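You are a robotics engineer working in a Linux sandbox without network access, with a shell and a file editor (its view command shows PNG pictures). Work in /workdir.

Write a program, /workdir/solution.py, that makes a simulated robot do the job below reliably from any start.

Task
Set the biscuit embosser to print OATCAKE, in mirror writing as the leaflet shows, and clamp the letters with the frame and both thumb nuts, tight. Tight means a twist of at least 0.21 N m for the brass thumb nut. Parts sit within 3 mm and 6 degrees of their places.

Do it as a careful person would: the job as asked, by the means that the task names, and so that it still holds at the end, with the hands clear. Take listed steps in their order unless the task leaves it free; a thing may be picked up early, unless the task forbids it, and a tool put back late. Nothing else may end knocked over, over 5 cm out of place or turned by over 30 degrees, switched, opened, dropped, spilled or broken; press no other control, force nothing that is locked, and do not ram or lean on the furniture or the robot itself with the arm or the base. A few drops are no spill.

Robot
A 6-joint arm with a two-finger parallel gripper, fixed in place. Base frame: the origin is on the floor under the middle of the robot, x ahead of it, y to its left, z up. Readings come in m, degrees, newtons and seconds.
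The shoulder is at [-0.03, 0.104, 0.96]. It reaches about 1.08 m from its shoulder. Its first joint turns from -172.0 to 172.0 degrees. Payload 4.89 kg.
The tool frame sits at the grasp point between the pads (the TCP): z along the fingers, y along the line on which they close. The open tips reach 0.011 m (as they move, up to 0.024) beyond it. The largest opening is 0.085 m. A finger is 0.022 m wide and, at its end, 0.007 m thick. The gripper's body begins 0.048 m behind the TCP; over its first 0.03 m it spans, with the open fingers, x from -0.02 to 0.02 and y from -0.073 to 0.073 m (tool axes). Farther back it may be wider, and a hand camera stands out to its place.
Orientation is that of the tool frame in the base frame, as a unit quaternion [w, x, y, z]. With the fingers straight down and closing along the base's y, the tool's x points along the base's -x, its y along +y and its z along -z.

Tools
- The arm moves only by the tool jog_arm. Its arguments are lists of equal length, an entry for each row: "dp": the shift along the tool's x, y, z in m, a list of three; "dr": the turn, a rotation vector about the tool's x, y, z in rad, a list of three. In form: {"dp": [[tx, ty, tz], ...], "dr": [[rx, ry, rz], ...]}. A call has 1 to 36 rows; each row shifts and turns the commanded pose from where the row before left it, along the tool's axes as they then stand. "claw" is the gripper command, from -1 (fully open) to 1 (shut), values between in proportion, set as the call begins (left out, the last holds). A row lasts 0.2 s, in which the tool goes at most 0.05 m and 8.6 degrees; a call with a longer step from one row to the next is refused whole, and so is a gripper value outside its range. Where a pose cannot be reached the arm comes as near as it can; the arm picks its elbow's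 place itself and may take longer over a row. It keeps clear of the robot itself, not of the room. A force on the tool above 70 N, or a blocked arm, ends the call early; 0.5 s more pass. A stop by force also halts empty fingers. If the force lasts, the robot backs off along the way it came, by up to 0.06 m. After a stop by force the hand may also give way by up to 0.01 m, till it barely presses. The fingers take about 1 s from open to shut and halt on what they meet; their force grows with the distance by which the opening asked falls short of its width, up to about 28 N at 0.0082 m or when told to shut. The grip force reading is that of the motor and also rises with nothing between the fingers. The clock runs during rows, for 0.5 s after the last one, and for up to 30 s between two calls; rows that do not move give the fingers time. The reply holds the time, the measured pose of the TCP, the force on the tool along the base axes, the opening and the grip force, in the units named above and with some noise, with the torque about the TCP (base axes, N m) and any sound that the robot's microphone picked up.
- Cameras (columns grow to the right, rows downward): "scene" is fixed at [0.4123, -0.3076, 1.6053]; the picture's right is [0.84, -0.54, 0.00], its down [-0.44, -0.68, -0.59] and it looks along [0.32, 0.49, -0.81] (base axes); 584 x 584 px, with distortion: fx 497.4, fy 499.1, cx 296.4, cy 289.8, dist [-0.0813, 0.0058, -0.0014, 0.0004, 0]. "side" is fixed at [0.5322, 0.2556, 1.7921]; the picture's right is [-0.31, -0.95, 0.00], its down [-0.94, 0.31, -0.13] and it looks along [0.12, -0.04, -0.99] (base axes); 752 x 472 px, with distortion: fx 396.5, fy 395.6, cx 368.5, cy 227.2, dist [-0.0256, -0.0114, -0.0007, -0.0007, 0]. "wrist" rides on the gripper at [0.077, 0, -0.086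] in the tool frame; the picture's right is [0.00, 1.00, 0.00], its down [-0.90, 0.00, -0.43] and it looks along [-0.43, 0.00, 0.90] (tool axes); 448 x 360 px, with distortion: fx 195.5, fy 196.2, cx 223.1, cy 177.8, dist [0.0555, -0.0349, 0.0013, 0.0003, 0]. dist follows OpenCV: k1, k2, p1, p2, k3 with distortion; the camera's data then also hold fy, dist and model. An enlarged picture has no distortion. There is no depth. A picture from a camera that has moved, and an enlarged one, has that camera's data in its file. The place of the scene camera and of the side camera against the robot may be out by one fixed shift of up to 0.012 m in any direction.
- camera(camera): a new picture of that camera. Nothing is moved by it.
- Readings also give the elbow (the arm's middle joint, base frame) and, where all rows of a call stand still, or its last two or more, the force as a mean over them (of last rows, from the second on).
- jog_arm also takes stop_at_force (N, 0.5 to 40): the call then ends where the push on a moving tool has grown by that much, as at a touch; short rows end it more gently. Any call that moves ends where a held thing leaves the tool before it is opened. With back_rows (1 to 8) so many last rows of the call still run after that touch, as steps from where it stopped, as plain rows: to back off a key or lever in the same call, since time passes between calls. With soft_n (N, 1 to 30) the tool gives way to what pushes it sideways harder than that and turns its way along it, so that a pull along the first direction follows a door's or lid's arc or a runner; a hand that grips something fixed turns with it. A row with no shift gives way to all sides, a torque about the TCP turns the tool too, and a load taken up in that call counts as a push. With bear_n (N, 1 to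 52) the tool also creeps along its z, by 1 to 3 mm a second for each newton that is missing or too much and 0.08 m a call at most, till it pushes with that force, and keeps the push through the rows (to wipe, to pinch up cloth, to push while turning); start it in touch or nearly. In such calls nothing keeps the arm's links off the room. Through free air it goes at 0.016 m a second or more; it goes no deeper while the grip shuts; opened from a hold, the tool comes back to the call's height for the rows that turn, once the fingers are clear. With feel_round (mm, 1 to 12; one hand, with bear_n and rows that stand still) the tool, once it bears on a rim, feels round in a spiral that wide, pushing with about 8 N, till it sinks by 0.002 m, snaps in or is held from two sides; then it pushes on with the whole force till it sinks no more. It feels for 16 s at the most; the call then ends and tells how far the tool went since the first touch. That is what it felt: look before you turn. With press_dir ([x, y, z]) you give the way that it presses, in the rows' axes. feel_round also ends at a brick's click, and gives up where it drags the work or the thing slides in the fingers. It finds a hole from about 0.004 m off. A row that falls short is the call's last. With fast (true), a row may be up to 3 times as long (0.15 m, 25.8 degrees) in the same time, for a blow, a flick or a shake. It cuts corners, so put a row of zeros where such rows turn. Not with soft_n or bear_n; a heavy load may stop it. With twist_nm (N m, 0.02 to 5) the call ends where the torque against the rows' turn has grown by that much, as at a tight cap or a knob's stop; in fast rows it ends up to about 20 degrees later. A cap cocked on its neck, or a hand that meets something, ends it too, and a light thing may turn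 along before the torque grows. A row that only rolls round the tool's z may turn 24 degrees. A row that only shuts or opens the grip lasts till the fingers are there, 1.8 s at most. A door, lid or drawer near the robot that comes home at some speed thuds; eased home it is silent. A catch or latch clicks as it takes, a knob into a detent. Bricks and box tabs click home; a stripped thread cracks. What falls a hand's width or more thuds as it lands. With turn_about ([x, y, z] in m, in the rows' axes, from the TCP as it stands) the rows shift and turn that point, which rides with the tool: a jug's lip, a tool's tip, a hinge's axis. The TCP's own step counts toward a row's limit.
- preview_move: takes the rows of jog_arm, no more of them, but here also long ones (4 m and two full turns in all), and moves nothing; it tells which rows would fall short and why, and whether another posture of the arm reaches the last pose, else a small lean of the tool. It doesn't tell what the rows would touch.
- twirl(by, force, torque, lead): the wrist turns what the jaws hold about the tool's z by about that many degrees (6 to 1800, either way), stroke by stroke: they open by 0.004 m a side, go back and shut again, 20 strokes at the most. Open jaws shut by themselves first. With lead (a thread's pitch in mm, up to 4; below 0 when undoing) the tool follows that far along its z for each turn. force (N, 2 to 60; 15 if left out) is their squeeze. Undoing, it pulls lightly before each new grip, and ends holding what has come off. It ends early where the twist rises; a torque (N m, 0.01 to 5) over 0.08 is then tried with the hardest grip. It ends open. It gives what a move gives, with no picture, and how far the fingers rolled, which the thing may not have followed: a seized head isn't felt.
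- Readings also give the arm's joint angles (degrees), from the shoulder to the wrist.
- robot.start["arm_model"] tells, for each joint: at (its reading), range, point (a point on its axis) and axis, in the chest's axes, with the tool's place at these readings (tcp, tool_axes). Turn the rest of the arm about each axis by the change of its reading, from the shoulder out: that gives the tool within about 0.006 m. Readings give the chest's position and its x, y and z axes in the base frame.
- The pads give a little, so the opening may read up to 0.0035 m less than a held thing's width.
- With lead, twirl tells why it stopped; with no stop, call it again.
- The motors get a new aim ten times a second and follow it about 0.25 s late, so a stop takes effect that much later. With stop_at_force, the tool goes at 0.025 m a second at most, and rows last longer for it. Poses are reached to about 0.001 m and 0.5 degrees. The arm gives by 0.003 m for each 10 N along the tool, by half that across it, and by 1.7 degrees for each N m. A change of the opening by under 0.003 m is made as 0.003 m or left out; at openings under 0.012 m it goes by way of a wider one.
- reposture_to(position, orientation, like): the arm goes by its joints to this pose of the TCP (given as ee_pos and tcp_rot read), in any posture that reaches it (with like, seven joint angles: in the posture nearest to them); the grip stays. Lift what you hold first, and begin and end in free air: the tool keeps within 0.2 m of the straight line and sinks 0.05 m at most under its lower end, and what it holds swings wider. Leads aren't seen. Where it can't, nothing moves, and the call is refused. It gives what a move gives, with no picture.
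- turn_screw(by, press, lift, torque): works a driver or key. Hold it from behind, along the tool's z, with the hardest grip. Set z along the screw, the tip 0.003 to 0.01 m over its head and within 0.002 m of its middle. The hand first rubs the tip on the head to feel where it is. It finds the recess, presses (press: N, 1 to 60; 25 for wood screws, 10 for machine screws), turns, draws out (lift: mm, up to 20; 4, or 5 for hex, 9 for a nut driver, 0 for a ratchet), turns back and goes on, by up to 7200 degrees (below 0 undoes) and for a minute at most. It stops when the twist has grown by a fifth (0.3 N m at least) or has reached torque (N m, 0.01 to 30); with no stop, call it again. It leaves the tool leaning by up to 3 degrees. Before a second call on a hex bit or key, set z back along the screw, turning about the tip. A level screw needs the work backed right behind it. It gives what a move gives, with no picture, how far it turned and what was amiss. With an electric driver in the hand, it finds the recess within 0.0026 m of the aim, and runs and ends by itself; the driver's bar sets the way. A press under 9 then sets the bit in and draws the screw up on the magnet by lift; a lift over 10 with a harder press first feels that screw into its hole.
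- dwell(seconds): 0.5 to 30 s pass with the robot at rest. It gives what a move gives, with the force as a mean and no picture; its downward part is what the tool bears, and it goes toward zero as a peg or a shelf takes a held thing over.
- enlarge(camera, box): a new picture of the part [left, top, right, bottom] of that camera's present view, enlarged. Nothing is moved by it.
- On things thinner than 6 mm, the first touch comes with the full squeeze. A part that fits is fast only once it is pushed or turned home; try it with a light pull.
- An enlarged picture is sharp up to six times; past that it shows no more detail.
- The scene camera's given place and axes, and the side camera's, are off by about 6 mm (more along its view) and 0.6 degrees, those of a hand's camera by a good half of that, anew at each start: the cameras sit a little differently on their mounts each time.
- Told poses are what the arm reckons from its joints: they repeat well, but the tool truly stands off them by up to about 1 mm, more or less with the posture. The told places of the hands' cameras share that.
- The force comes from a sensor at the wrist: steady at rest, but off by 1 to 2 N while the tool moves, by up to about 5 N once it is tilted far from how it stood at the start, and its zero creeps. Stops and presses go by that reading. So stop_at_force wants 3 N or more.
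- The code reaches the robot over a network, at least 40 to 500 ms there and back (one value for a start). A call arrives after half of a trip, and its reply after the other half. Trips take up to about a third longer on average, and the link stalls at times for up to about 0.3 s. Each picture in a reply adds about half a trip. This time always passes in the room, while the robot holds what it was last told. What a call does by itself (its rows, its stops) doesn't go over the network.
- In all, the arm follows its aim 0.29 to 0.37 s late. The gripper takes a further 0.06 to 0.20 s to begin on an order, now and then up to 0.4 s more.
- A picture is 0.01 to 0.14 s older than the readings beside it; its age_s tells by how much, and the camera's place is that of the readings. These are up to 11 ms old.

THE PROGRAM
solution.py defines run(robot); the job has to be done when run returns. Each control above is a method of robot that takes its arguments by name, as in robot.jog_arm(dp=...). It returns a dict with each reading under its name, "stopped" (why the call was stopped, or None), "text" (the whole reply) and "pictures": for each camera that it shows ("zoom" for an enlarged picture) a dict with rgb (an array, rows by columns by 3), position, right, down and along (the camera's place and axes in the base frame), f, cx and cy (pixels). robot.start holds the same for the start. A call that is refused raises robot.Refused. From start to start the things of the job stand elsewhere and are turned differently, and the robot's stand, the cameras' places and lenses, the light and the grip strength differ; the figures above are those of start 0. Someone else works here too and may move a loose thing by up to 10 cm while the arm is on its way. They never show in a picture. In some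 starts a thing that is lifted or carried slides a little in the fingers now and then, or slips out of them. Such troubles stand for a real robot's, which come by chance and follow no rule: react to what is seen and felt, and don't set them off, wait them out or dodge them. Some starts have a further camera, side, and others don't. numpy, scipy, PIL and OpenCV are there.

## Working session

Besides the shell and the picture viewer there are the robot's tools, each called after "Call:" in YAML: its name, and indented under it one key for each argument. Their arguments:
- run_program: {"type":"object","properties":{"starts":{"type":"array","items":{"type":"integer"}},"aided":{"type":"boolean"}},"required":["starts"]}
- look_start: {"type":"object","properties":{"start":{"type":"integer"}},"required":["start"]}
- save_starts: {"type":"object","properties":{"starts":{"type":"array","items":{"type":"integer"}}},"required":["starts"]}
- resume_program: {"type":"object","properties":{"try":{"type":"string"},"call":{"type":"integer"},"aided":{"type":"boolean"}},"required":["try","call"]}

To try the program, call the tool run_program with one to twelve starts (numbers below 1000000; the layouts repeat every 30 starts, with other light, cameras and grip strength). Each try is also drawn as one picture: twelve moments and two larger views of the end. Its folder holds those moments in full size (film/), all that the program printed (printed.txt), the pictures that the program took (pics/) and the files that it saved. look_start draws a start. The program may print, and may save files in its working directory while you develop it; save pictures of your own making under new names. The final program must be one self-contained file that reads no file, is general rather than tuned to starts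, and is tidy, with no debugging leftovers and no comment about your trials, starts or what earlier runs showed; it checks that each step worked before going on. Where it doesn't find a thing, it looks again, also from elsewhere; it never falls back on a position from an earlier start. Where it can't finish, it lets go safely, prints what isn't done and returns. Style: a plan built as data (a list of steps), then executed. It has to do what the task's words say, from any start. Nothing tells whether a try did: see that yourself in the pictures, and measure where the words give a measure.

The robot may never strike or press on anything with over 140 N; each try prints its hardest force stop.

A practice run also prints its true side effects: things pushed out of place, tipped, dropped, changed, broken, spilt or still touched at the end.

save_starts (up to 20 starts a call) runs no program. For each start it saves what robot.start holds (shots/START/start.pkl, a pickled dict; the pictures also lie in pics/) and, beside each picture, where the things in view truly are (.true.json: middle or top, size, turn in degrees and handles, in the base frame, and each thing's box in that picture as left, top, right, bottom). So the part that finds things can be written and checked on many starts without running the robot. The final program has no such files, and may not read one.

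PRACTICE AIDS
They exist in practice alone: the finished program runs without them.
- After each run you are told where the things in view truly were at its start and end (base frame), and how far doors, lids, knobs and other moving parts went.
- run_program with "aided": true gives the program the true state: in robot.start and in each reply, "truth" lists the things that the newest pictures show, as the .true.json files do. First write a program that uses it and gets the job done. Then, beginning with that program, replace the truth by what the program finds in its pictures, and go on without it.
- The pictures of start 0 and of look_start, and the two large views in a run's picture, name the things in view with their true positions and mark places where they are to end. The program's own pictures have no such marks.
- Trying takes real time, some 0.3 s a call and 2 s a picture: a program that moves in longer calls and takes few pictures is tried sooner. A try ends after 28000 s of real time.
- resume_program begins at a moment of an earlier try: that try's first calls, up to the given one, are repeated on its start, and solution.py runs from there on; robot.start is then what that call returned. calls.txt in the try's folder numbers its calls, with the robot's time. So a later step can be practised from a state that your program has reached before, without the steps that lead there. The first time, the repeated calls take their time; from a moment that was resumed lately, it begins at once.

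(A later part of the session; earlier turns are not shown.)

Call:
run_program:
  starts: [78,79,82,83,84,86,87,72]

```text
start 78: the program ran to its end; ended at 1337 s after 741 calls; force stops 0; side effects: none; picture: runs/025_start78/film.png
truly, at the start (base frame, m): embosser bed middle [0.844, 0.07, 0.774], turned 78.0 degrees; letter o block middle [0.928, 0.028, 0.766], turned -180.0 degrees; letter a block middle [0.927, -0.182, 0.766], turned -114.0 degrees; letter t block middle [0.755, 0.106, 0.765], turned 26.0 degrees; letter c block middle [0.855, -0.1, 0.766], turned -86.0 degrees; letter a block middle [0.703, -0.16, 0.766], turned 57.0 degrees; letter k block middle [0.701, 0.463, 0.765], turned -147.0 degrees; letter e block middle [0.786, -0.15, 0.766], turned -8.0 degrees; clamp frame middle [0.675, 0.1, 0.767], turned -90.0 degrees; brass thumb nut middle [0.722, 0.391, 0.758], turned -169.0 degrees; brass thumb nut middle [0.642, -0.163, 0.758], turned -26.0 degrees
truly, at the end (base frame, m): embosser bed middle [0.842, 0.07, 0.774], turned 78.0 degrees; letter o block middle [0.826, -0.006, 0.777], turned -102.0 degrees; letter a block middle [0.848, 0.095, 0.777], turned -102.0 degrees; letter t block middle [0.837, 0.045, 0.777], turned -102.0 degrees; letter c block middle [0.843, 0.07, 0.777], turned -102.0 degrees; letter a block middle [0.832, 0.019, 0.777], turned -102.0 degrees; letter k block middle [0.854, 0.121, 0.777], turned -102.0 degrees; letter e block middle [0.859, 0.146, 0.777], turned -102.0 degrees; clamp frame middle [0.843, 0.071, 0.775], turned -103.0 degrees; brass thumb nut middle [0.866, 0.18, 0.786], turned -175.0 degrees; brass thumb nut middle [0.819, -0.039, 0.786], turned -171.0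 degrees; letter l block middle [0.765, -0.1, 0.766], turned -81.0 degrees; blue prep board middle [0.785, 0.1, 0.752], turned -90.0 degrees; embosser leaflet middle [1.058, 0.1, 0.873], turned -90.0 degrees
truly, parts that move: counter bell button slides from 0 (shut) to 4 (open) mm: -0 at the start, -0 to -0 on the way, -0 at the end; next customer button slides from 0 (shut) to 4 (open) mm: -0 at the start, -0 to -0 on the way, -0 at the end
Trouble at 'lay the frame over the letters': DEV drop at 0.025 yaw -6.7

start 79: the program ran to its end; ended at 1940 s after 1170 calls; force stops 0; side effects: none; picture: runs/025_start79/film.png
truly, at the start (base frame, m): embosser bed middle [0.765, 0.25, 0.774], turned -90.0 degrees; letter o block middle [0.855, 0.428, 0.766], turned 122.0 degrees; letter a block middle [0.841, -0.046, 0.766], turned 109.0 degrees; letter t block middle [0.738, 0.605, 0.765], turned 34.0 degrees; letter c block middle [0.83, 0.374, 0.766], turned 149.0 degrees; letter a block middle [0.613, -0.113, 0.766], turned -21.0 degrees; letter k block middle [0.532, 0.473, 0.755], turned 54.0 degrees; letter e block middle [0.829, -0.095, 0.766], turned 88.0 degrees; clamp frame middle [0.625, 0.25, 0.767], turned -90.0 degrees; brass thumb nut middle [0.657, 0.592, 0.758], turned 96.0 degrees; brass thumb nut middle [0.679, -0.002, 0.758], turned 25.0 degrees; letter l block middle [0.715, 0.05, 0.766], turned -81.0 degrees; blue prep board middle [0.735, 0.25, 0.752], turned -90.0 degrees
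truly, at the end (base frame, m): embosser bed middle [0.765, 0.25, 0.774], turned -90.0 degrees; letter o block middle [0.764, 0.172, 0.777], turned 90.0 degrees; letter a block middle [0.764, 0.198, 0.777], turned -90.0 degrees; letter t block middle [0.764, 0.224, 0.777], turned -90.0 degrees; letter c block middle [0.764, 0.25, 0.777], turned -90.0 degrees; letter a block middle [0.764, 0.276, 0.777], turned -90.0 degrees; letter k block middle [0.764, 0.302, 0.777], turned -90.0 degrees; letter e block middle [0.765, 0.328, 0.777], turned -90.0 degrees; clamp frame middle [0.764, 0.251, 0.775], turned -90.0 degrees; brass thumb nut middle [0.765, 0.362, 0.786], turned 133.0 degrees; brass thumb nut middle [0.764, 0.138, 0.786], turned -122.0 degrees; letter l block middle [0.715, 0.05, 0.766], turned -81.0 degrees; blue prep board middle [0.735, 0.25, 0.752], turned -90.0 degrees; embosser leaflet middle [1.009, 0.235, 0.873], turned -90.0 degrees
truly, parts that move: counter bell button slides from 0 (shut) to 4 (open) mm: -0 at the start, -0 to -0 on the way, -0 at the end
Trouble at 'set letter 3, T': the arm was stopped on its way (stopped in row 6: the held thing left the tool; the commanded pose is now the measured one)
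Trouble at 'set letter 3, T': the T does not sit in its pocket
Trouble at 'lay the frame over the letters': DEV drop at 0.025 yaw 6.0
Trouble at 'put the left nut on its stud': the arm was stopped on its way (stopped in row 7: the held thing left the tool; the commanded pose is now the measure
Trouble at 'turn the right nut to 0.36 N m': the bed is not where it was
Trouble at 'check the result': the frame is not seen in its place
Trouble at 'check the result': the frame is not seen in its place
Trouble at 'check the result': the frame is not seen in its place
Trouble at 'check the result': the frame is not seen in its place
Trouble at 'check the result': the frame is not seen in its place
Not done: check the result

start 82: the program ran to its end; ended at 1506 s after 840 calls; force stops 0; side effects: none; picture: runs/025_start82/film.png
truly, at the start (base frame, m): embosser bed middle [0.915, 0.1, 0.774], turned -90.0 degrees; letter o block middle [1.02, 0.134, 0.766], turned -2.0 degrees; letter a block middle [0.876, -0.254, 0.766], turned 84.0 degrees; letter t block middle [1.017, 0.372, 0.765], turned 167.0 degrees; letter c block middle [0.977, -0.028, 0.766], turned 147.0 degrees; letter a block middle [0.84, -0.019, 0.766], turned -112.0 degrees; letter k block middle [0.809, 0.371, 0.765], turned -160.0 degrees; letter e block middle [0.942, -0.267, 0.766], turned -108.0 degrees; clamp frame middle [0.775, 0.1, 0.767], turned -90.0 degrees; brass thumb nut middle [0.692, 0.273, 0.748], turned 25.0 degrees; brass thumb nut middle [0.698, -0.006, 0.748], turned 103.0 degrees; lemon curd pot middle [0.525, -0.577, 0.763], turned -90.0 degrees; gooseberry pot middle [0.6, -0.577, 0.763], turned -90.0 degrees; raspberry pot middle [0.675, -0.577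, 0.763], turned -90.0 degrees
truly, at the end (base frame, m): embosser bed middle [0.915, 0.1, 0.774], turned -90.0 degrees; letter o block middle [0.915, 0.021, 0.777], turned 90.0 degrees; letter a block middle [0.915, 0.126, 0.777], turned -91.0 degrees; letter t block middle [0.915, 0.073, 0.777], turned -90.0 degrees; letter c block middle [0.915, 0.099, 0.777], turned -90.0 degrees; letter a block middle [0.915, 0.047, 0.777], turned -90.0 degrees; letter k block middle [0.915, 0.151, 0.777], turned -90.0 degrees; letter e block middle [0.915, 0.177, 0.777], turned -90.0 degrees; clamp frame middle [0.915, 0.099, 0.775], turned -90.0 degrees; brass thumb nut middle [0.915, 0.212, 0.786], turned 32.0 degrees; brass thumb nut middle [0.914, -0.012, 0.786], turned -45.0 degrees; letter l block middle [0.865, -0.1, 0.766], turned -81.0 degrees; blue prep board middle [0.885, 0.1, 0.752], turned -90.0 degrees; embosser leaflet middle [1.158, 0.1, 0.873], turned -90.0 degrees
Trouble at 'set letter 4, C': the arm was stopped on its way (stopped in row 3: the held thing left the tool; the commanded pose is now the measured one)
Trouble at 'lay the frame over the letters': DEV drop at 0.110 yaw 5.8
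Trouble at 'put the left nut on its stud': the fingers did not close on the nut as they should

start 83: the program ran to its end; ended at 1296 s after 766 calls; force stops 0; side effects: none; picture: runs/025_start83/film.png
truly, at the start (base frame, m): embosser bed middle [0.783, 0.08, 0.774], turned 97.0 degrees; letter o block middle [0.849, 0.265, 0.766], turned 84.0 degrees; letter a block middle [0.803, -0.239, 0.766], turned -137.0 degrees; letter t block middle [0.745, 0.363, 0.765], turned 82.0 degrees; letter c block middle [0.909, 0.048, 0.766], turned 126.0 degrees; letter a block middle [0.622, -0.108, 0.766], turned -34.0 degrees; letter k block middle [0.69, 0.47, 0.765], turned 112.0 degrees; letter e block middle [0.922, -0.198, 0.766], turned 9.0 degrees; clamp frame middle [0.675, 0.1, 0.767], turned -90.0 degrees; brass thumb nut middle [0.598, 0.277, 0.748], turned -113.0 degrees; brass thumb nut middle [0.729, -0.228, 0.758], turned -78.0 degrees; blue prep board middle [0.785, 0.1, 0.752], turned -90.0 degrees; letter l block middle [0.765, -0.1, 0.766], turned -81.0 degrees
truly, at the end (base frame, m): embosser bed middle [0.782, 0.08, 0.774], turned 97.0 degrees; letter o block middle [0.792, 0.003, 0.777], turned 97.0 degrees; letter a block middle [0.78, 0.106, 0.777], turned -83.0 degrees; letter t block middle [0.786, 0.055, 0.777], turned -83.0 degrees; letter c block middle [0.783, 0.08, 0.777], turned -83.0 degrees; letter a block middle [0.789, 0.029, 0.777], turned -83.0 degrees; letter k block middle [0.777, 0.131, 0.777], turned -83.0 degrees; letter e block middle [0.773, 0.158, 0.777], turned -83.0 degrees; clamp frame middle [0.783, 0.08, 0.775], turned -83.0 degrees; brass thumb nut middle [0.769, 0.191, 0.786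], turned 110.0 degrees; brass thumb nut middle [0.796, -0.031, 0.786], turned 154.0 degrees; letter l block middle [0.765, -0.1, 0.766], turned -81.0 degrees; blue prep board middle [0.785, 0.1, 0.752], turned -90.0 degrees; embosser leaflet middle [1.058, 0.1, 0.873], turned -90.0 degrees
truly, parts that move: counter bell button slides from 0 (shut) to 4 (open) mm: -0 at the start, -0 to -0 on the way, -0 at the end; next customer button slides from 0 (shut) to 4 (open) mm: -0 at the start, -0 to -0 on the way, -0 at the end
Trouble at 'lay the frame over the letters': DEV drop at 0.110 yaw -7.8
Trouble at 'lay the frame over the letters': the frame does not lie on the blocks' feet

start 84: the program ran to its end; ended at 1328 s after 813 calls; force stops 0; side effects: none; picture: runs/025_start84/film.png
truly, at the start (base frame, m): embosser bed middle [0.852, 0.193, 0.774], turned -118.0 degrees; letter o block middle [0.796, 0.385, 0.766], turned -169.0 degrees; letter a block middle [0.872, -0.159, 0.766], turned -90.0 degrees; letter t block middle [0.77, 0.568, 0.765], turned -145.0 degrees; letter c block middle [0.825, -0.001, 0.766], turned -104.0 degrees; letter a block middle [0.581, 0.105, 0.756], turned 121.0 degrees; letter k block middle [0.718, 0.516, 0.765], turned 88.0 degrees; letter e block middle [0.875, -0.1, 0.766], turned 130.0 degrees; clamp frame middle [0.675, 0.2, 0.767], turned -90.0 degrees; brass thumb nut middle [0.581, 0.374, 0.748], turned -165.0 degrees; brass thumb nut middle [0.705, -0.145, 0.758], turned 88.0 degrees; gooseberry pot middle [0.5, -0.477, 0.763], turned -90.0 degrees; lemon curd pot middle [0.425, -0.477, 0.763], turned -90.0 degrees; raspberry pot middle [0.575, -0.477, 0.763], turned -90.0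 degrees; plum pot middle [0.65, -0.477, 0.763], turned -90.0 degrees; jam holder middle [0.565, -0.567, 0.75], turned 0.0 degrees
truly, at the end (base frame, m): embosser bed middle [0.851, 0.193, 0.774], turned -118.0 degrees; letter o block middle [0.814, 0.124, 0.777], turned -118.0 degrees; letter a block middle [0.863, 0.215, 0.777], turned -118.0 degrees; letter t block middle [0.839, 0.17, 0.777], turned -118.0 degrees; letter c block middle [0.851, 0.193, 0.777], turned -118.0 degrees; letter a block middle [0.827, 0.147, 0.777], turned -118.0 degrees; letter k block middle [0.876, 0.239, 0.777], turned -118.0 degrees; letter e block middle [0.888, 0.261, 0.777], turned -118.0 degrees; clamp frame middle [0.851, 0.193, 0.775], turned -119.0 degrees; brass thumb nut middle [0.904, 0.292, 0.786], turned -169.0 degrees; brass thumb nut middle [0.798, 0.094, 0.786], turned -77.0 degrees; letter l block middle [0.765, 0.0, 0.766], turned -81.0 degrees; blue prep board middle [0.785, 0.2, 0.752], turned -90.0 degrees; embosser leaflet middle [1.058, 0.2, 0.873], turned -90.0 degrees
truly, parts that move: counter bell button slides from 0 (shut) to 4 (open) mm: -0 at the start, -0 to -0 on the way, -0 at the end
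Trouble at 'lay the frame over the letters': DEV drop at 0.020 yaw -7.0
Trouble at 'put the left nut on its stud': the arm was stopped on its way (stopped in row 6: the held thing left the tool; the commanded pose is now the measure

start 86: the program ran to its end; ended at 1388 s after 657 calls; force stops 0; side effects: none; picture: runs/025_start86/film.png
truly, at the start (base frame, m): embosser bed middle [0.739, 0.053, 0.774], turned -84.0 degrees; letter o block middle [0.816, 0.059, 0.766], turned -108.0 degrees; letter a block middle [0.886, -0.25, 0.766], turned -178.0 degrees; letter t block middle [0.73, 0.289, 0.765], turned 20.0 degrees; letter c block middle [0.865, -0.147, 0.766], turned -103.0 degrees; letter a block middle [0.599, -0.292, 0.766], turned -71.0 degrees; letter k block middle [0.567, 0.38, 0.765], turned -86.0 degrees; letter e block middle [0.719, -0.197, 0.766], turned -159.0 degrees; clamp frame middle [0.625, 0.05, 0.767], turned -90.0 degrees; brass thumb nut middle [0.68, 0.308, 0.758], turned 147.0 degrees; brass thumb nut middle [0.532, -0.045, 0.748], turned 111.0 degrees; letter l block middle [0.715, -0.15, 0.766], turned -81.0 degrees
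truly, at the end (base frame, m): embosser bed middle [0.739, 0.053, 0.774], turned -84.0 degrees; letter o block middle [0.748, -0.025, 0.778], turned -84.0 degrees; letter a block middle [0.745, 0.001, 0.777], turned -84.0 degrees; letter t block middle [0.742, 0.027, 0.777], turned -84.0 degrees; letter c block middle [0.739, 0.053, 0.778], turned -84.0 degrees; letter a block middle [0.737, 0.079, 0.777], turned -84.0 degrees; letter k block middle [0.734, 0.104, 0.777], turned -84.0 degrees; letter e block middle [0.731, 0.13, 0.778], turned -84.0 degrees; clamp frame middle [0.694, 0.051, 0.766], turned -85.0 degrees; brass thumb nut middle [0.68, 0.308, 0.758], turned 147.0 degrees; brass thumb nut middle [0.532, -0.045, 0.748], turned 111.0 degrees; letter l block middle [0.715, -0.15, 0.766], turned -81.0 degrees; blue prep board middle [0.735, 0.05, 0.752], turned -90.0 degrees
truly, parts that move: counter bell button slides from 0 (shut) to 4 (open) mm: -0 at the start, -0 to -0 on the way, -0 at the end; queue back button slides from 0 (shut) to 4 (open) mm: -0 at the start, -0 to -0 on the way, -0 at the end
Trouble at 'lay the frame over the letters': DEV drop at 0.020 yaw -7.2
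Trouble at 'set letter 2, A': there is no way to take hold of the A
Trouble at 'set letter 2, A': there is no way to take hold of the A
Trouble at 'set letter 2, A': there is no way to take hold of the A
Trouble at 'set letter 2, A': there is no way to take hold of the A
Trouble at 'set letter 2, A': there is no way to take hold of the A
Not done: set letter 2, A
Not done: set letter 1, O
Not done: set letter 7, E
Not done: set letter 6, K
Not done: set letter 5, A
Not done: set letter 4, C
Not done: check the letters
Not done: lay the frame over the letters
Not done: put the right nut on its stud
Not done: run the right nut down
Not done: put the left nut on its stud
Not done: run the left nut down
Not done: bring the left nut onto the frame
Not done: turn the right nut to 0.15 N m
Not done: turn the left nut to 0.15 N m
Not done: turn the right nut to 0.36 N m
Not done: turn the left nut to 0.36 N m
Not done: check the result

start 87: the program ran to its end; ended at 1687 s after 984 calls; force stops 0; side effects: none; picture: runs/025_start87/film.png
truly, at the start (base frame, m): embosser bed middle [0.81, 0.056, 0.774], turned 90.0 degrees; letter o block middle [0.926, 0.056, 0.766], turned 49.0 degrees; letter a block middle [0.764, -0.267, 0.766], turned 11.0 degrees; letter t block middle [0.928, 0.359, 0.765], turned -72.0 degrees; letter c block middle [0.871, -0.028, 0.766], turned 88.0 degrees; letter a block middle [0.693, -0.263, 0.766], turned -105.0 degrees; letter k block middle [0.722, 0.278, 0.765], turned -74.0 degrees; letter e block middle [0.891, -0.207, 0.766], turned -53.0 degrees; clamp frame middle [0.675, 0.1, 0.767], turned -90.0 degrees; brass thumb nut middle [0.729, 0.451, 0.758], turned -41.0 degrees; brass thumb nut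 middle [0.714, -0.075, 0.758], turned 169.0 degrees; letter l block middle [0.765, -0.1, 0.766], turned -81.0 degrees; blue prep board middle [0.785, 0.1, 0.752], turned -90.0 degrees
truly, at the end (base frame, m): embosser bed middle [0.809, 0.056, 0.774], turned 89.0 degrees; letter o block middle [0.809, -0.022, 0.777], turned 89.0 degrees; letter a block middle [0.809, 0.004, 0.777], turned -90.0 degrees; letter t block middle [0.809, 0.03, 0.777], turned -91.0 degrees; letter c block middle [0.81, 0.056, 0.777], turned -91.0 degrees; letter a block middle [0.809, 0.082, 0.777], turned -91.0 degrees; letter k block middle [0.81, 0.108, 0.777], turned -91.0 degrees; letter e block middle [0.81, 0.134, 0.777], turned -91.0 degrees; clamp frame middle [0.809, 0.056, 0.775], turned -91.0 degrees; brass thumb nut middle [0.81, 0.168, 0.786], turned -26.0 degrees; brass thumb nut middle [0.808, -0.056, 0.786], turned 40.0 degrees; letter l block middle [0.765, -0.1, 0.766], turned -81.0 degrees; blue prep board middle [0.785, 0.1, 0.752], turned -90.0 degrees; embosser leaflet middle [1.058, 0.1, 0.873], turned -90.0 degrees
truly, parts that move: ticket lever turns from 0 (shut) to 55 (open) degrees: -0 at the start, -0 to -0 on the way, -0 at the end; counter bell button slides from 0 (shut) to 4 (open) mm: -0 at the start, -0 to -0 on the way, -0 at the end; next customer button slides from 0 (shut) to 4 (open) mm: -0 at the start, -0 to -0 on the way, -0 at the end
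Trouble at 'set letter 6, K': the K is not where it was
Trouble at 'set letter 6, K': the K has slipped from the fingers
Trouble at 'set letter 4, C': the C has slipped from the fingers
Trouble at 'lay the frame over the letters': DEV drop at 0.012 yaw -6.3
Trouble at 'put the left nut on its stud': the nut has slipped from the fingers
Trouble at 'check the result': the frame is not seen in its place

start 72: the program ran to its end; ended at 1280 s after 772 calls; force stops 0; side effects: none; picture: runs/025_start72/film.png
truly, at the start (base frame, m): embosser bed middle [0.865, 0.2, 0.774], turned -90.0 degrees; letter o block middle [0.981, 0.157, 0.766], turned -176.0 degrees; letter a block middle [0.798, -0.133, 0.766], turned -159.0 degrees; letter t block middle [0.822, 0.538, 0.765], turned -87.0 degrees; letter c block middle [0.954, 0.077, 0.766], turned 129.0 degrees; letter a block middle [0.74, -0.14, 0.766], turned 24.0 degrees; letter k block middle [0.673, 0.383, 0.765], turned -51.0 degrees; letter e block middle [0.903, -0.109, 0.766], turned 25.0 degrees; clamp frame middle [0.725, 0.2, 0.767], turned -90.0 degrees; brass thumb nut middle [0.71, 0.445, 0.758], turned -179.0 degrees; brass thumb nut middle [0.668, 0.209, 0.758], turned -89.0 degrees; raspberry pot middle [0.625, -0.477, 0.763], turned -90.0 degrees; gooseberry pot middle [0.55, -0.477, 0.763], turned -90.0 degrees; plum pot middle [0.7, -0.477, 0.763], turned -90.0 degrees; lemon curd pot middle [0.475, -0.477, 0.763], turned -90.0 degrees; apricot pot middle [0.775, -0.477, 0.763], turned -90.0 degrees
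truly, at the end (base frame, m): embosser bed middle [0.863, 0.199, 0.774], turned -90.0 degrees; letter o block middle [0.864, 0.121, 0.777], turned -90.0 degrees; letter a block middle [0.864, 0.147, 0.777], turned -90.0 degrees; letter t block middle [0.864, 0.173, 0.777], turned -90.0 degrees; letter c block middle [0.864, 0.199, 0.777], turned -90.0 degrees; letter a block middle [0.864, 0.226, 0.777], turned -90.0 degrees; letter k block middle [0.864, 0.252, 0.777], turned -91.0 degrees; letter e block middle [0.864, 0.278, 0.777], turned -90.0 degrees; clamp frame middle [0.864, 0.2, 0.775], turned -90.0 degrees; brass thumb nut middle [0.863, 0.311, 0.786], turned -155.0 degrees; brass thumb nut middle [0.863, 0.087, 0.786], turned -99.0 degrees; letter l block middle [0.815, 0.0, 0.766], turned -81.0 degrees; blue prep board middle [0.835, 0.2, 0.752], turned -90.0 degrees; embosser leaflet middle [1.108, 0.2, 0.873], turned -90.0 degrees
truly, parts that move: counter bell button slides from 0 (shut) to 4 (open) mm: -0 at the start, -0 to -0 on the way, -0 at the end; next customer button slides from 0 (shut) to 4 (open) mm: -0 at the start, -0 to -0 on the way, -0 at the end
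Trouble at 'lay the frame over the letters': DEV drop at 0.020 yaw -2.2
```

```bash
cd /workdir && ls && cat build.sh && wc -l src/*.py && ls runs | tail -20
```

```text
__pycache__
build.sh
dev
pics
runs
shots
solution.py
src
start0
#!/bin/bash
# usage: build.sh [extra files]; concatenates the sources into solution.py
cd /workdir
if [ $# -eq 0 ]; then cat src/p[0-9]*.py > solution.py; else cat src/p[0-9]*.py "$@" > solution.py; fi
python3 -m py_compile solution.py && wc -l solution.py
   99 src/p0_head.py
  194 src/p1_shapes.py
  247 src/p2_vision.py
  147 src/p3_arm.py
  158 src/p4_find.py
  163 src/p5_bench.py
  276 src/p6_eyes.py
  262 src/p7_hands.py
  339 src/p8_job.py
   47 src/p9_plan.py
 1932 total
022_start76
022_start80
022_start81
022_start85
022_start88
023_start81
024_start63
024_start64
024_start69
024_start71
024_start72
024_start77
025_start72
025_start78
025_start79
025_start82
025_start83
025_start84
025_start86
025_start87
```

```bash
cd /workdir && cat src/p0_head.py src/p1_shapes.py src/p2_vision.py
```

```text
"""Sets the biscuit embosser to print OATCAKE and clamps the letters.

The wrist camera is calibrated on the spot, and every part is measured by
fitting its known shape to enlarged pictures.  The job is the list of steps
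that make_plan() builds; each step is checked before the next one begins.
Lengths are in metres and angles in radians unless a name says otherwise.
"""
from collections import Counter
from dataclasses import dataclass
from functools import lru_cache
from itertools import combinations, islice, product

import cv2
import numpy as np
from scipy.spatial.transform import Rotation

MM = 1e-3
DEG = np.pi / 180
X, Y, Z = np.eye(3)


class Trouble(Exception):
    """An action did not work out; the step may be tried again."""


# ---------------------------------------------------------------- poses

def turn(vector):
    """The 4x4 pose that only turns, by a rotation vector."""
    pose = np.eye(4)
    pose[:3, :3] = cv2.Rodrigues(np.asarray(vector, float))[0]
    return pose


def shift(vector):
    """The 4x4 pose that only shifts."""
    pose = np.eye(4)
    pose[:3, 3] = vector
    return pose


def with_x(pose, other):
    """The pose, spun about its z till its x axis is as near to the other's as can be."""
    return pose @ turn(Z * yaw_of(inverse(pose) @ other))


def level_pose(origin, yaw):
    return shift(origin) @ turn(Z * yaw)


def upside_down(height_mm):
    """The pose that turns a thing of this height over, on the spot."""
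    return shift(Z * height_mm * MM) @ turn(X * np.pi)


def inverse(pose):
    result = np.eye(4)
    result[:3, :3] = pose[:3, :3].T
    result[:3, 3] = -pose[:3, :3].T @ pose[:3, 3]
    return result


def apply(pose, points):
    return np.asarray(points) @ pose[:3, :3].T + pose[:3, 3]


def unit(vectors):
    vectors = np.asarray(vectors, float)
    return vectors / np.maximum(np.linalg.norm(vectors, axis=-1, keepdims=True), 1e-12)


def rotation_vector(pose):
    return Rotation.from_matrix(pose[:3, :3]).as_rotvec()


def gap(a, b):
    """Distance and angle between two poses."""
    step = inverse(a) @ b
    return np.linalg.norm(step[:3, 3]), np.linalg.norm(rotation_vector(step))


def between(a, b, share):
    """The pose that lies this share of the straight way from a to b."""
    step = inverse(a) @ b
    return a @ shift(share * step[:3, 3]) @ turn(share * rotation_vector(step))


def yaw_of(pose):
    return np.arctan2(pose[1, 0], pose[0, 0])


def tilt_of(pose):
    return np.arccos(np.clip(pose[2, 2], -1, 1))


def heading(angle):
    return np.array([np.cos(angle), np.sin(angle), 0.0])


# ---------------------------------------------------------------- shapes

WHITE, RED, STEEL, GREEN, BRASS, BLUE, HOLE, BLACK = range(8)


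class Shape:
    """A rigid body of convex prisms: (outline, bottom, top, colour), in mm."""

    def __init__(self, prisms, spacing=1.5, bevel=0.0):
        self.prisms, self.bevel = prisms, bevel * MM
        normals, offsets, self.first_face, corners, edges = [], [], [], [], []
        for outline, low, high, colour in prisms:
            outline, low, high, count = np.asarray(outline, float) * MM, low * MM, high * MM, len(outline)
            under = np.column_stack([outline, np.full(count, low)])
            over = np.column_stack([outline, np.full(count, high)])
            sides = unit(np.cross(np.roll(under, -1, 0) - under, Z))
            self.first_face.append(len(offsets))
            normals += [*sides, Z, -Z]
            offsets += [*np.sum(sides * under, 1), high, -low]
            corners += [*under, *over]
            for i in range(count):
                j = (i + 1) % count
                edges += [(over[i], over[j], sides[i], Z, colour),
                          (under[i], under[j], sides[i], -Z, colour),
                          (under[j], over[j], sides[i], sides[j], colour)]
        self.normals, self.offsets, self.corners = np.array(normals), np.array(offsets), np.array(corners)
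        self.colours = np.array([prism[3] for prism in prisms])
        self.corner_colours = np.repeat(self.colours, [2 * len(prism[0]) for prism in prisms])
        self.middle = (self.corners.min(0) + self.corners.max(0)) / 2
        self.radius = np.linalg.norm(self.corners - self.middle, axis=1).max()
        self._sample_edges(edges, spacing * MM)

    def _sample_edges(self, edges, spacing):
        rows = []
        for number, (start, end, left, right, colour) in enumerate(edges):
            length = np.linalg.norm(end - start)
            if length < 0.3 * MM:
                continue
            count = max(1, round(length / spacing))
            for share in (np.arange(count) + 0.5) / count:
                rows.append([*(start + share * (end - start)), *((end - start) / length),
                             *left, *right, colour, number])
        rows = np.array(rows)
        self.edge_points, self.edge_ways = rows[:, 0:3], rows[:, 3:6]
        self.edge_faces = rows[:, 6:9], rows[:, 9:12]
        self.edge_colours, self.edge_numbers = rows[:, 12].astype(int), rows[:, 13].astype(int)

    def distance(self, points):
        """A lower bound on each point's distance from the body; below 0 inside."""
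        beyond = points @ self.normals.T - self.offsets
        return np.maximum.reduceat(beyond, self.first_face, axis=1).min(1)

    def cast(self, origin, rays):
        """Range (inf for a miss), colour and face normal where each ray first hits."""
        slope = rays @ self.normals.T
        slope[np.abs(slope) < 1e-9] = 1e-9
        crossing = (self.offsets - self.normals @ origin) / slope
        entering = np.where(slope < 0, crossing, -np.inf)
        enters = np.maximum.reduceat(entering, self.first_face, axis=1)
        leaves = np.minimum.reduceat(np.where(slope > 0, crossing, np.inf), self.first_face, axis=1)
        enters[(enters > leaves) | (enters < 0)] = np.inf
        ranges = enters.min(1)
        return ranges, self.colours[enters.argmin(1)], self.normals[(entering == ranges[:, None]).argmax(1)]


def box(xs, ys, zs, colour):
    (x0, x1), (y0, y1) = sorted(xs), sorted(ys)
    return [(x0, y0), (x1, y0), (x1, y1), (x0, y1)], min(zs), max(zs), colour


def disc(x, radius, zs, colour, sides=16):
    angles = np.arange(sides) * 2 * np.pi / sides
    return np.column_stack([x + radius * np.cos(angles), radius * np.sin(angles)]), *zs, colour


def stroke(start, end):
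    """One raised bar of a letter."""
    way = unit(np.subtract(end, start))
    side = 1.4 * np.array([-way[1], way[0]])
    start, end = start - 0.75 * way, end + 0.75 * way
    return [start - side, end - side, end + side, start + side], 28, 31, RED


# The mirrored letters as lines on a block's face, in mm, with y towards the letter's top.
GLYPHS = {
    "O": [[(-3.1, 9.1), (3.1, 9.1), (6.9, 4.5), (6.9, -4.5), (3.1, -9.1), (-3.1, -9.1), (-6.9, -4.5),
           (-6.9, 4.5), (-3.1, 9.1)]],
    "A": [[(-6.9, -9.1), (0, 9.1), (6.9, -9.1)], [(-4.4, -3.2), (4.4, -3.2)]],
    "T": [[(-7, 9.1), (7, 9.1)], [(0, 9.1), (0, -9.1)]],
    "C": [[(-6.9, 5.2), (-3.3, 9.1), (3.3, 9.1), (6.9, 4.5), (6.9, -4.5), (3.3, -9.1), (-3.3, -9.1),
           (-6.9, -5.2)]],
    "K": [[(6.2, 9.1), (6.2, -9.1)], [(6.2, -1.5), (-6.3, 9.1)], [(1.7, 2.8), (-6.9, -9.1)]],
    "E": [[(-6.3, 9.1), (6.2, 9.1), (6.2, -9.1), (-6.3, -9.1)], [(6.2, 0), (-3.6, 0)]],
    "L": [[(5.5, 9.1), (5.5, -9.1), (-6.3, -9.1)]],
    "R": [[(6.2, -9.1), (6.2, 9.1), (-3.5, 9.1), (-6.2, 6.2), (-6.2, 2.3), (-3.6, 0), (6.2, 0)],
          [(-0.4, 0), (-6.6, -9.1)]],
}
POCKET_PITCH, POCKET_FLOOR, POCKET_RIM = 26.0, 12.0, 20.0
STUD_X, STUD_TOP = 112.0, 48.0
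FOOT_HEIGHT, BLOCK_HEIGHT, FRAME_THICKNESS, NUT_HEIGHT = 10.0, 31.0, 6.0, 16.0
BOARD = 390.0, 170.0, 10.0    # half length, half width, thickness
REST_Y, REST_HEIGHT = -110.0, 14.0    # the frame's rests on the board
WORD = "OATCAKE"
PARTS = [*WORD, "frame", "nut", "nut"]


def block_prisms(lines):
    body = [box((-11, 11), (-18, 18), (0, FOOT_HEIGHT), WHITE), box((-11, 11), (-13, 13), (FOOT_HEIGHT, 28), WHITE)]
    return body + [stroke(*pair) for line in lines for pair in zip(line, line[1:])]


def bed_prisms():
    walls = POCKET_FLOOR, POCKET_RIM
    prisms = [box((-130, 130), (-30, 30), (0, POCKET_FLOOR), STEEL)]
    for sign in (-1, 1):
        prisms += [box((-130, 130), (sign * 18.8, sign * 30), walls, STEEL),
                   box((sign * 89.6, sign * 130), (-18.8, 18.8), walls, STEEL),
                   disc(sign * STUD_X, 4, (POCKET_RIM, STUD_TOP), STEEL)]
    for x in (np.arange(6) - 2.5) * POCKET_PITCH:
        prisms.append(box((x - 1.4, x + 1.4), (-18.8, 18.8), walls, STEEL))
    return prisms


def frame_prisms():
    prisms = []
    for sign in (-1, 1):
        prisms += [box((-92, 92), (sign * 14, sign * 26), (0, FRAME_THICKNESS), GREEN),
                   box((sign * 92, sign * 128), (-26, 26), (0, FRAME_THICKNESS), GREEN),
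                   disc(sign * STUD_X, 5, (FRAME_THICKNESS, FRAME_THICKNESS + 0.02), HOLE)]
    return prisms


SHAPES = {letter: Shape(block_prisms(lines), 1.0, 0.5) for letter, lines in GLYPHS.items()}
SHAPES.update(
    blank=Shape(block_prisms([]), 1.0, 0.5),
    bed=Shape(bed_prisms(), 2.0, 0.5),
    frame=Shape(frame_prisms(), 2.0, 0.3),
    nut=Shape([disc(0, 15.08, (5, NUT_HEIGHT), BRASS, 12), disc(0, 8, (0, 5), BRASS),
               disc(0, 4.3, (NUT_HEIGHT, NUT_HEIGHT + 0.02), HOLE), disc(0, 4.3, (-0.02, 0), HOLE)], 1.0),
    stud=Shape([disc(0, 4, (-18, 0), STEEL)], 1.0, 0.8),
    lump=Shape([disc(0, 24, (0, 34), WHITE, 8)], 5.0),
    rests=Shape([box((x - 6, x + 6), (REST_Y - 36, REST_Y + 36), (0, REST_HEIGHT), BLUE) for x in (-100, 100)], 4.0),
    board=Shape([box((-BOARD[0], BOARD[0]), (-BOARD[1], BOARD[1]), (-BOARD[2], 0), BLUE)], 8.0, 2.0),
    table=Shape([box((-900, 900), (-600, 600), (-100, -BOARD[2]), WHITE),
                 box((-900, -560), (-600, 600), (-100, 90), WHITE),
                 box((560, 900), (-600, 600), (-100, 90), WHITE)], 200.0),
    leaflet=Shape([box((-250, 250), (0, 120), (-20, 345), WHITE)], 20.0))


@dataclass(eq=False)
class Thing:
    """A body and its pose in the base frame.  Every part's origin is under its middle."""
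    kind: str
    pose: np.ndarray
    seat: np.ndarray = None    # its pose on the bed, once it is fitted
    twist: float = 0.0         # how tight a nut has been turned, in N m

    @property
    def shape(self):
        return SHAPES[self.kind]

    @property
    def body(self):
        return self.shape, self.pose

    @property
    def middle(self):
        return apply(self.pose, self.shape.middle)

    @property
    def corners(self):
        return apply(self.pose, self.shape.corners)


def tip_reach(opening):
    """How far the finger tips stand beyond the TCP; the fingers swing on links."""
    return np.sqrt(0.0571 ** 2 - (opening / 2 - 0.0049) ** 2) - 0.0325


@lru_cache(maxsize=None)
def hand_shape(opening_mm):
    """The gripper and its camera in the tool frame."""
    half, tip = opening_mm / 2, tip_reach(opening_mm * MM) / MM
    prisms = [box((-20, 20), (-42, 42), (-100, -48), BLACK), disc(0, 42, (-190, -95), BLACK, 8),
              box((64, 90), (-14, 14), (-105, -80), BLACK), box((38, 101), (-14, 14), (-130, -92), BLACK),
              box((-56, -20), (-22, 22), (-130, -84), BLACK)]
    for sign in (-1, 1):
        prisms += [box((-11, 11), (sign * half, sign * (half + 7)), (tip - 38, tip), BLACK),
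                   box((-8, 8), (sign * (half + 7), sign * (half + 14)), (tip - 38, tip - 4), BLACK),
                   box((-18, 18), (sign * half, sign * (half + 35)), (tip - 62, tip - 38), BLACK),
                   box((-20, 20), (sign * 20, sign * 73), (-105, tip - 62), BLACK)]
    return Shape(prisms, 5.0)


# ---------------------------------------------------------------- pictures

class Lens:
    """What is known about a camera beyond what its pictures tell."""

    def __init__(self):
        self.mount = np.eye(4)
        self.gains = np.ones(3, np.float32)

    def balance(self, view):
        """Takes the pale table top, which fills much of a wide view, as grey."""
        pixels = view.rgb.reshape(-1, 3)
        brightness = pixels.sum(1)
        low, high = np.percentile(brightness, (60, 85))
        self.gains = np.float32(190 / np.median(pixels[(brightness >= low) & (brightness <= high)], axis=0))


def camera_pose(picture):
    pose = shift(picture["position"])
    axes = np.column_stack([picture[axis] for axis in ("right", "down", "along")])
    pose[:3, :3] = Rotation.from_matrix(axes).as_matrix()
    return pose


class View:
    """An enlarged picture, its camera's reckoned pose, and the hand (shape, pose) that was in its way."""

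    def __init__(self, picture, told, lens, hand):
        self.told, self.lens, self.hand = told, lens, [hand]
        self.f, self.centre = picture["f"], np.array([picture["cx"], picture["cy"]])
        self.rgb = cv2.GaussianBlur(np.asarray(picture["rgb"], np.float32), (0, 0), 0.8)
        self.size = np.array(self.rgb.shape[1::-1])

    @property
    def pose(self):
        return self.told @ self.lens.mount

    @property
    def origin(self):
        return self.pose[:3, 3]

    def project(self, points):
        local = apply(inverse(self.pose), points)
        return self.centre + self.f * local[..., :2] / np.maximum(local[..., 2:], 1e-6)

    def rays(self, pixels):
        flat = (np.asarray(pixels, float) - self.centre) / self.f
        return unit(np.concatenate([flat, np.ones_like(flat[..., :1])], -1) @ self.pose[:3, :3].T)

    def on_level(self, pixels, z):
        rays = self.rays(pixels)
        return self.origin + rays * (z - self.origin[2]) / rays[..., 2:]

    def pixel_size(self, points):
        return apply(inverse(self.pose), points)[..., 2] / self.f

    def inside(self, pixels, margin=0):
        return np.all((pixels >= margin) & (pixels <= self.size - 1 - margin), axis=-1)

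    def shows(self, points, margin=0):
        """Which of the points lie in the picture and not behind the hand."""
        points = np.atleast_2d(points)
        ranges = cast(self.hand, self.origin, unit(points - self.origin))[0]
        return self.inside(self.project(points), margin) & (ranges > np.linalg.norm(points - self.origin, axis=1))

    def mask(self, colour):
        r, g, b = np.moveaxis(self.rgb * self.lens.gains + 4, -1, 0)
        warm, yellow = r / g, g / b
        return {RED: (warm > 1.42) & (yellow < 1.35) & (r > g + 15),
                BRASS: (yellow > 1.42) & (warm > 1.0) & (warm < 1.8) & (g > b + 10),
                GREEN: (warm < 0.88) & (yellow > 1.0),
                BLUE: (warm < 0.9) & (yellow < 0.9)}[colour]

    def covered(self, clouds, margin):
        """The pixels within the hulls of the point clouds, or within a margin (m) round them."""
        mask = np.zeros(self.rgb.shape[:2], np.uint8)
        for points in clouds:
            if len(points) and self.pixel_size(points).min() > 0.02 / self.f:
                hull = cv2.convexHull(np.int32(np.round(self.project(points))))
                cv2.fillConvexPoly(mask, hull, 1)
                cv2.polylines(mask, [hull], True, 1, 1 + int(2 * margin / self.pixel_size(points).mean()))
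        return mask > 0


def sample(image, pixels):
    """The image at fractional pixels, given as a grid (rows, columns, 2)."""
    return cv2.remap(np.asarray(image, np.float32), np.asarray(pixels, np.float32), None, cv2.INTER_LINEAR)


def cast(bodies, origin, rays):
    """Range, colour and normal of each ray's first hit among bodies (shape, pose)."""
    ranges, colours, normals = np.full(len(rays), np.inf), np.full(len(rays), -1), np.zeros((len(rays), 3))
    for shape, pose in bodies:
        towards = apply(pose, shape.middle) - origin
        near = np.nonzero(np.linalg.norm(np.cross(rays, towards), axis=1) < shape.radius)[0]
        if len(near):
            hit, colour, normal = shape.cast(apply(inverse(pose), origin), rays[near] @ pose[:3, :3])
            first = hit < ranges[near]
            near = near[first]
            ranges[near], colours[near], normals[near] = hit[first], colour[first], normal[first] @ pose[:3, :3].T
    return ranges, colours, normals


# ---------------------------------------------------------------- fitting a shape to pictures

# The mix of r, g and b that rises on entering a patch of each colour.
COLOUR_STEP = {RED: (0.9, -0.9, 0.0), GREEN: (-0.5, 1.5, -1.0)}


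class Outline:
    """The points on a body's edges that one view ought to show."""

    def __init__(self, view, shape, pose, others):
        self.view = view
        points = apply(pose, shape.edge_points)
        pixel = np.median(view.pixel_size(points))
        rays = unit(points - view.origin)
        across = np.cross(rays, shape.edge_ways @ pose[:3, :3].T)
        kept = np.nonzero(view.inside(view.project(points), 4) & (np.linalg.norm(across, axis=1) > 0.3))[0]
        hidden = cast([(shape, pose), *others, *view.hand], view.origin, rays[kept])[0]
        kept = kept[hidden > np.linalg.norm(points[kept] - view.origin, axis=1) - 0.15 * MM]
        points, across, own = points[kept], unit(across[kept]), shape.edge_colours[kept]

        step = across * max(0.4 * MM, 1.5 * pixel)
        (range_a, colour_a, normal_a), (range_b, colour_b, normal_b) = (
            cast([(shape, pose)], view.origin, unit(points + sign * step - view.origin)) for sign in (1, -1))
        border = (colour_a != colour_b) & ((colour_a == own) | (colour_b == own))
        jump = np.abs(np.minimum(range_a, 9) - np.minimum(range_b, 9)) > 4 * MM
        fold = (colour_a == own) & (colour_b == own) & (jump | (np.sum(normal_a * normal_b, 1) < 0.7))
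        coloured = np.isin(own, list(COLOUR_STEP))
        useful = (border & ((own != WHITE) | ((colour_a != RED) & (colour_b != RED)))) | (fold & ~coloured)
        for sign in (4, -4):
            beside = unit(points + sign * step - view.origin)
            useful &= cast(view.hand, view.origin, beside)[0] > np.linalg.norm(points - view.origin, axis=1)

        local = across @ pose[:3, :3]
        left, right = (faces[kept] for faces in shape.edge_faces)
        outward = local * np.sign(np.sum(local * (left + right), 1))[:, None]
        grazing = (np.sum(outward * left, 1) > 0) & (np.sum(outward * right, 1) > 0)
        rounding = np.where(grazing[:, None], outward, unit(left + right)) - (left + right)
        rounding[np.sum(left * right, 1) > 0.5] = 0
        self.points = (shape.edge_points[kept] + shape.bevel * rounding)[useful]
        self.across = (local * np.where(colour_b == own, -1, 1)[:, None])[useful]
        self.colours, self.numbers = own[useful], shape.edge_numbers[kept][useful]
        self.weights = np.where(coloured, 1.0, np.where(border, 0.6, 0.25))[useful]

    def search(self, pose, reach, slip=(0, 0)):
        """Looks across each edge, up to reach (m) to either side, for the step that shows it."""
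        view, points = self.view, apply(pose, self.points)
        pixels = view.project(points)
        self.normals = unit(view.project(points + 1e-4 * self.across @ pose[:3, :3].T) - pixels)
        pixels = pixels + slip
        span = max(2.5, reach / np.median(view.pixel_size(points)))
        offsets = np.linspace(-span, span, 2 * int(min(span * 1.5, 30)) + 1)
        lines = pixels[:, None] + offsets[:, None] * self.normals[:, None]
        step = max(0.75, offsets[1] - offsets[0]) * self.normals[:, None]
        rise = (sample(view.rgb, lines + step) - sample(view.rgb, lines - step)) * view.lens.gains
        smooth, count = rise.copy(), np.ones(len(rise))
        for by in (-1, 1):
            same = np.roll(self.numbers, by) == self.numbers
            smooth[same] += np.roll(rise, by, 0)[same]
            count += same
        smooth /= count[:, None, None]
        strength = np.linalg.norm(smooth, axis=2) / 1.7
        for colour, mix in COLOUR_STEP.items():
            strength[self.colours == colour] = np.maximum(smooth[self.colours == colour] @ np.float32(mix), 0)
        strength[~view.inside(lines, 2)] = 0
        peaks = (strength[:, 1:-1] >= strength[:, :-2]) & (strength[:, 1:-1] > strength[:, 2:])
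        appeal = peaks * np.sqrt(strength[:, 1:-1]) * np.exp(-(offsets[1:-1] / span) ** 2)
        best, rows = appeal.argmax(1) + 1, np.arange(len(points))
        before, top, after = (strength[rows, best + i] for i in (-1, 0, 1))
        vertex = np.clip(0.5 * (before - after) / np.minimum(before - 2 * top + after, -1e-6), -0.5, 0.5)
        self.found = pixels + (offsets[best] + vertex * (offsets[1] - offsets[0]))[:, None] * self.normals
        light = np.clip((sample(view.rgb, lines) * view.lens.gains).max((1, 2)) / 110, 0.4, 1)
        self.trust = (appeal.max(1) > 0) * np.clip((top / light - 2.0) / 6.0, 0, 1)

    def residuals(self, pose, slip=(0, 0)):
        """Misfit in pixels, and its slopes for a twist of the body and of the camera."""
        view, points = self.view, apply(pose, self.points)
        local = apply(inverse(view.pose), points)
        misfit = np.sum((view.project(points) + slip - self.found) * self.normals, 1)
        depth = -np.sum(self.normals * local[:, :2], 1) / local[:, 2]
        slope = np.column_stack([self.normals, depth]) * view.f / local[:, 2:]
        in_body = slope @ view.pose[:3, :3].T @ pose[:3, :3]
        return (misfit, np.hstack([in_body, np.cross(self.points, in_body)]),
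                -np.hstack([slope, np.cross(local, slope)]))


# How far a fit may stray from its guess: shifts along, then turns about, the body's x, y and z.
FREE = (0.02, 0.02, 0.02, 0.5, 0.5, 0.5)
LEVEL = (0.02, 0.02, 0.02, 1e-6, 1e-6, 0.5)
SLIDING = (0.02, 0.02, 1e-7, 1e-6, 1e-6, 0.5)
MOUNT_PLAY = (3 * MM,) * 3 + (0.5 * DEG,) * 3
POSE_SCATTER = 0.15 * MM


def twist_of(pose):
    return np.concatenate([pose[:3, 3], rotation_vector(pose)])


def fit(shape, guess, views, others=(), play=FREE, reaches=(3, 1.5, 0.8, 0.5), calibrate=False):
    """Moves a shape onto its edges in the views, searching as far as each of reaches (mm) in turn.

    Returns the pose and the share of its edges that were found there.  With
    calibrate, the mount of the views' camera is fitted as well.
    """
    pose, lens, slips = guess.copy(), views[0].lens, np.zeros((len(views), 2))
    scatter = [POSE_SCATTER / view.pixel_size(apply(guess, shape.middle)) for view in views]
    stiffness = np.concatenate([play, MOUNT_PLAY if calibrate else [1e-9] * 6, np.repeat(scatter, 2)]) ** -2.0
    outlines = []
    for stage, reach in enumerate(reaches):
        if stage == 0 or reaches[stage - 1] > 1:
            outlines = [(i, Outline(view, shape, pose, others)) for i, view in enumerate(views)]
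            outlines = [(i, outline) for i, outline in outlines if len(outline.points) >= 8]
        if not outlines:
            return guess, 0.0
        for _ in range(2):
            for i, outline in outlines:
                outline.search(pose, reach * MM, slips[i])
            for _ in range(3):
                strayed = np.concatenate([twist_of(inverse(guess) @ pose), twist_of(lens.mount) * calibrate,
                                          slips.ravel()])
                normal, pull = np.diag(stiffness), stiffness * strayed
                for i, outline in outlines:
                    misfit, body, camera = outline.residuals(pose, slips[i])
                    slopes = np.zeros((len(misfit), len(stiffness)))
                    slopes[:, :12] = np.hstack([body, camera])
                    slopes[:, 12 + 2 * i:14 + 2 * i] = outline.normals
                    scale = max(0.7, 0.3 * reach * MM / POSE_SCATTER * scatter[i])
                    weights = outline.weights * outline.trust / (1 + (misfit / scale) ** 2) / scale ** 2 / 4
                    normal += slopes.T @ (slopes * weights[:, None])
                    pull += slopes.T @ (weights * misfit)
                size = np.sqrt(np.diag(normal))
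                step = -np.linalg.solve(normal / np.outer(size, size), pull / size) / size
                pose = pose @ shift(step[:3]) @ turn(step[3:6])
                if calibrate:
                    lens.mount = lens.mount @ shift(step[6:9]) @ turn(step[9:12])
                slips += step[12:].reshape(-1, 2)
    found = total = 0.0
    for i, outline in outlines:
        allowed = max(1.0, 0.3 * MM / POSE_SCATTER * scatter[i])
        close = np.abs(outline.residuals(pose, slips[i])[0]) < allowed
        found += np.sum(outline.weights * outline.trust * close)
        total += np.sum(outline.weights)
    return pose, found / total
```

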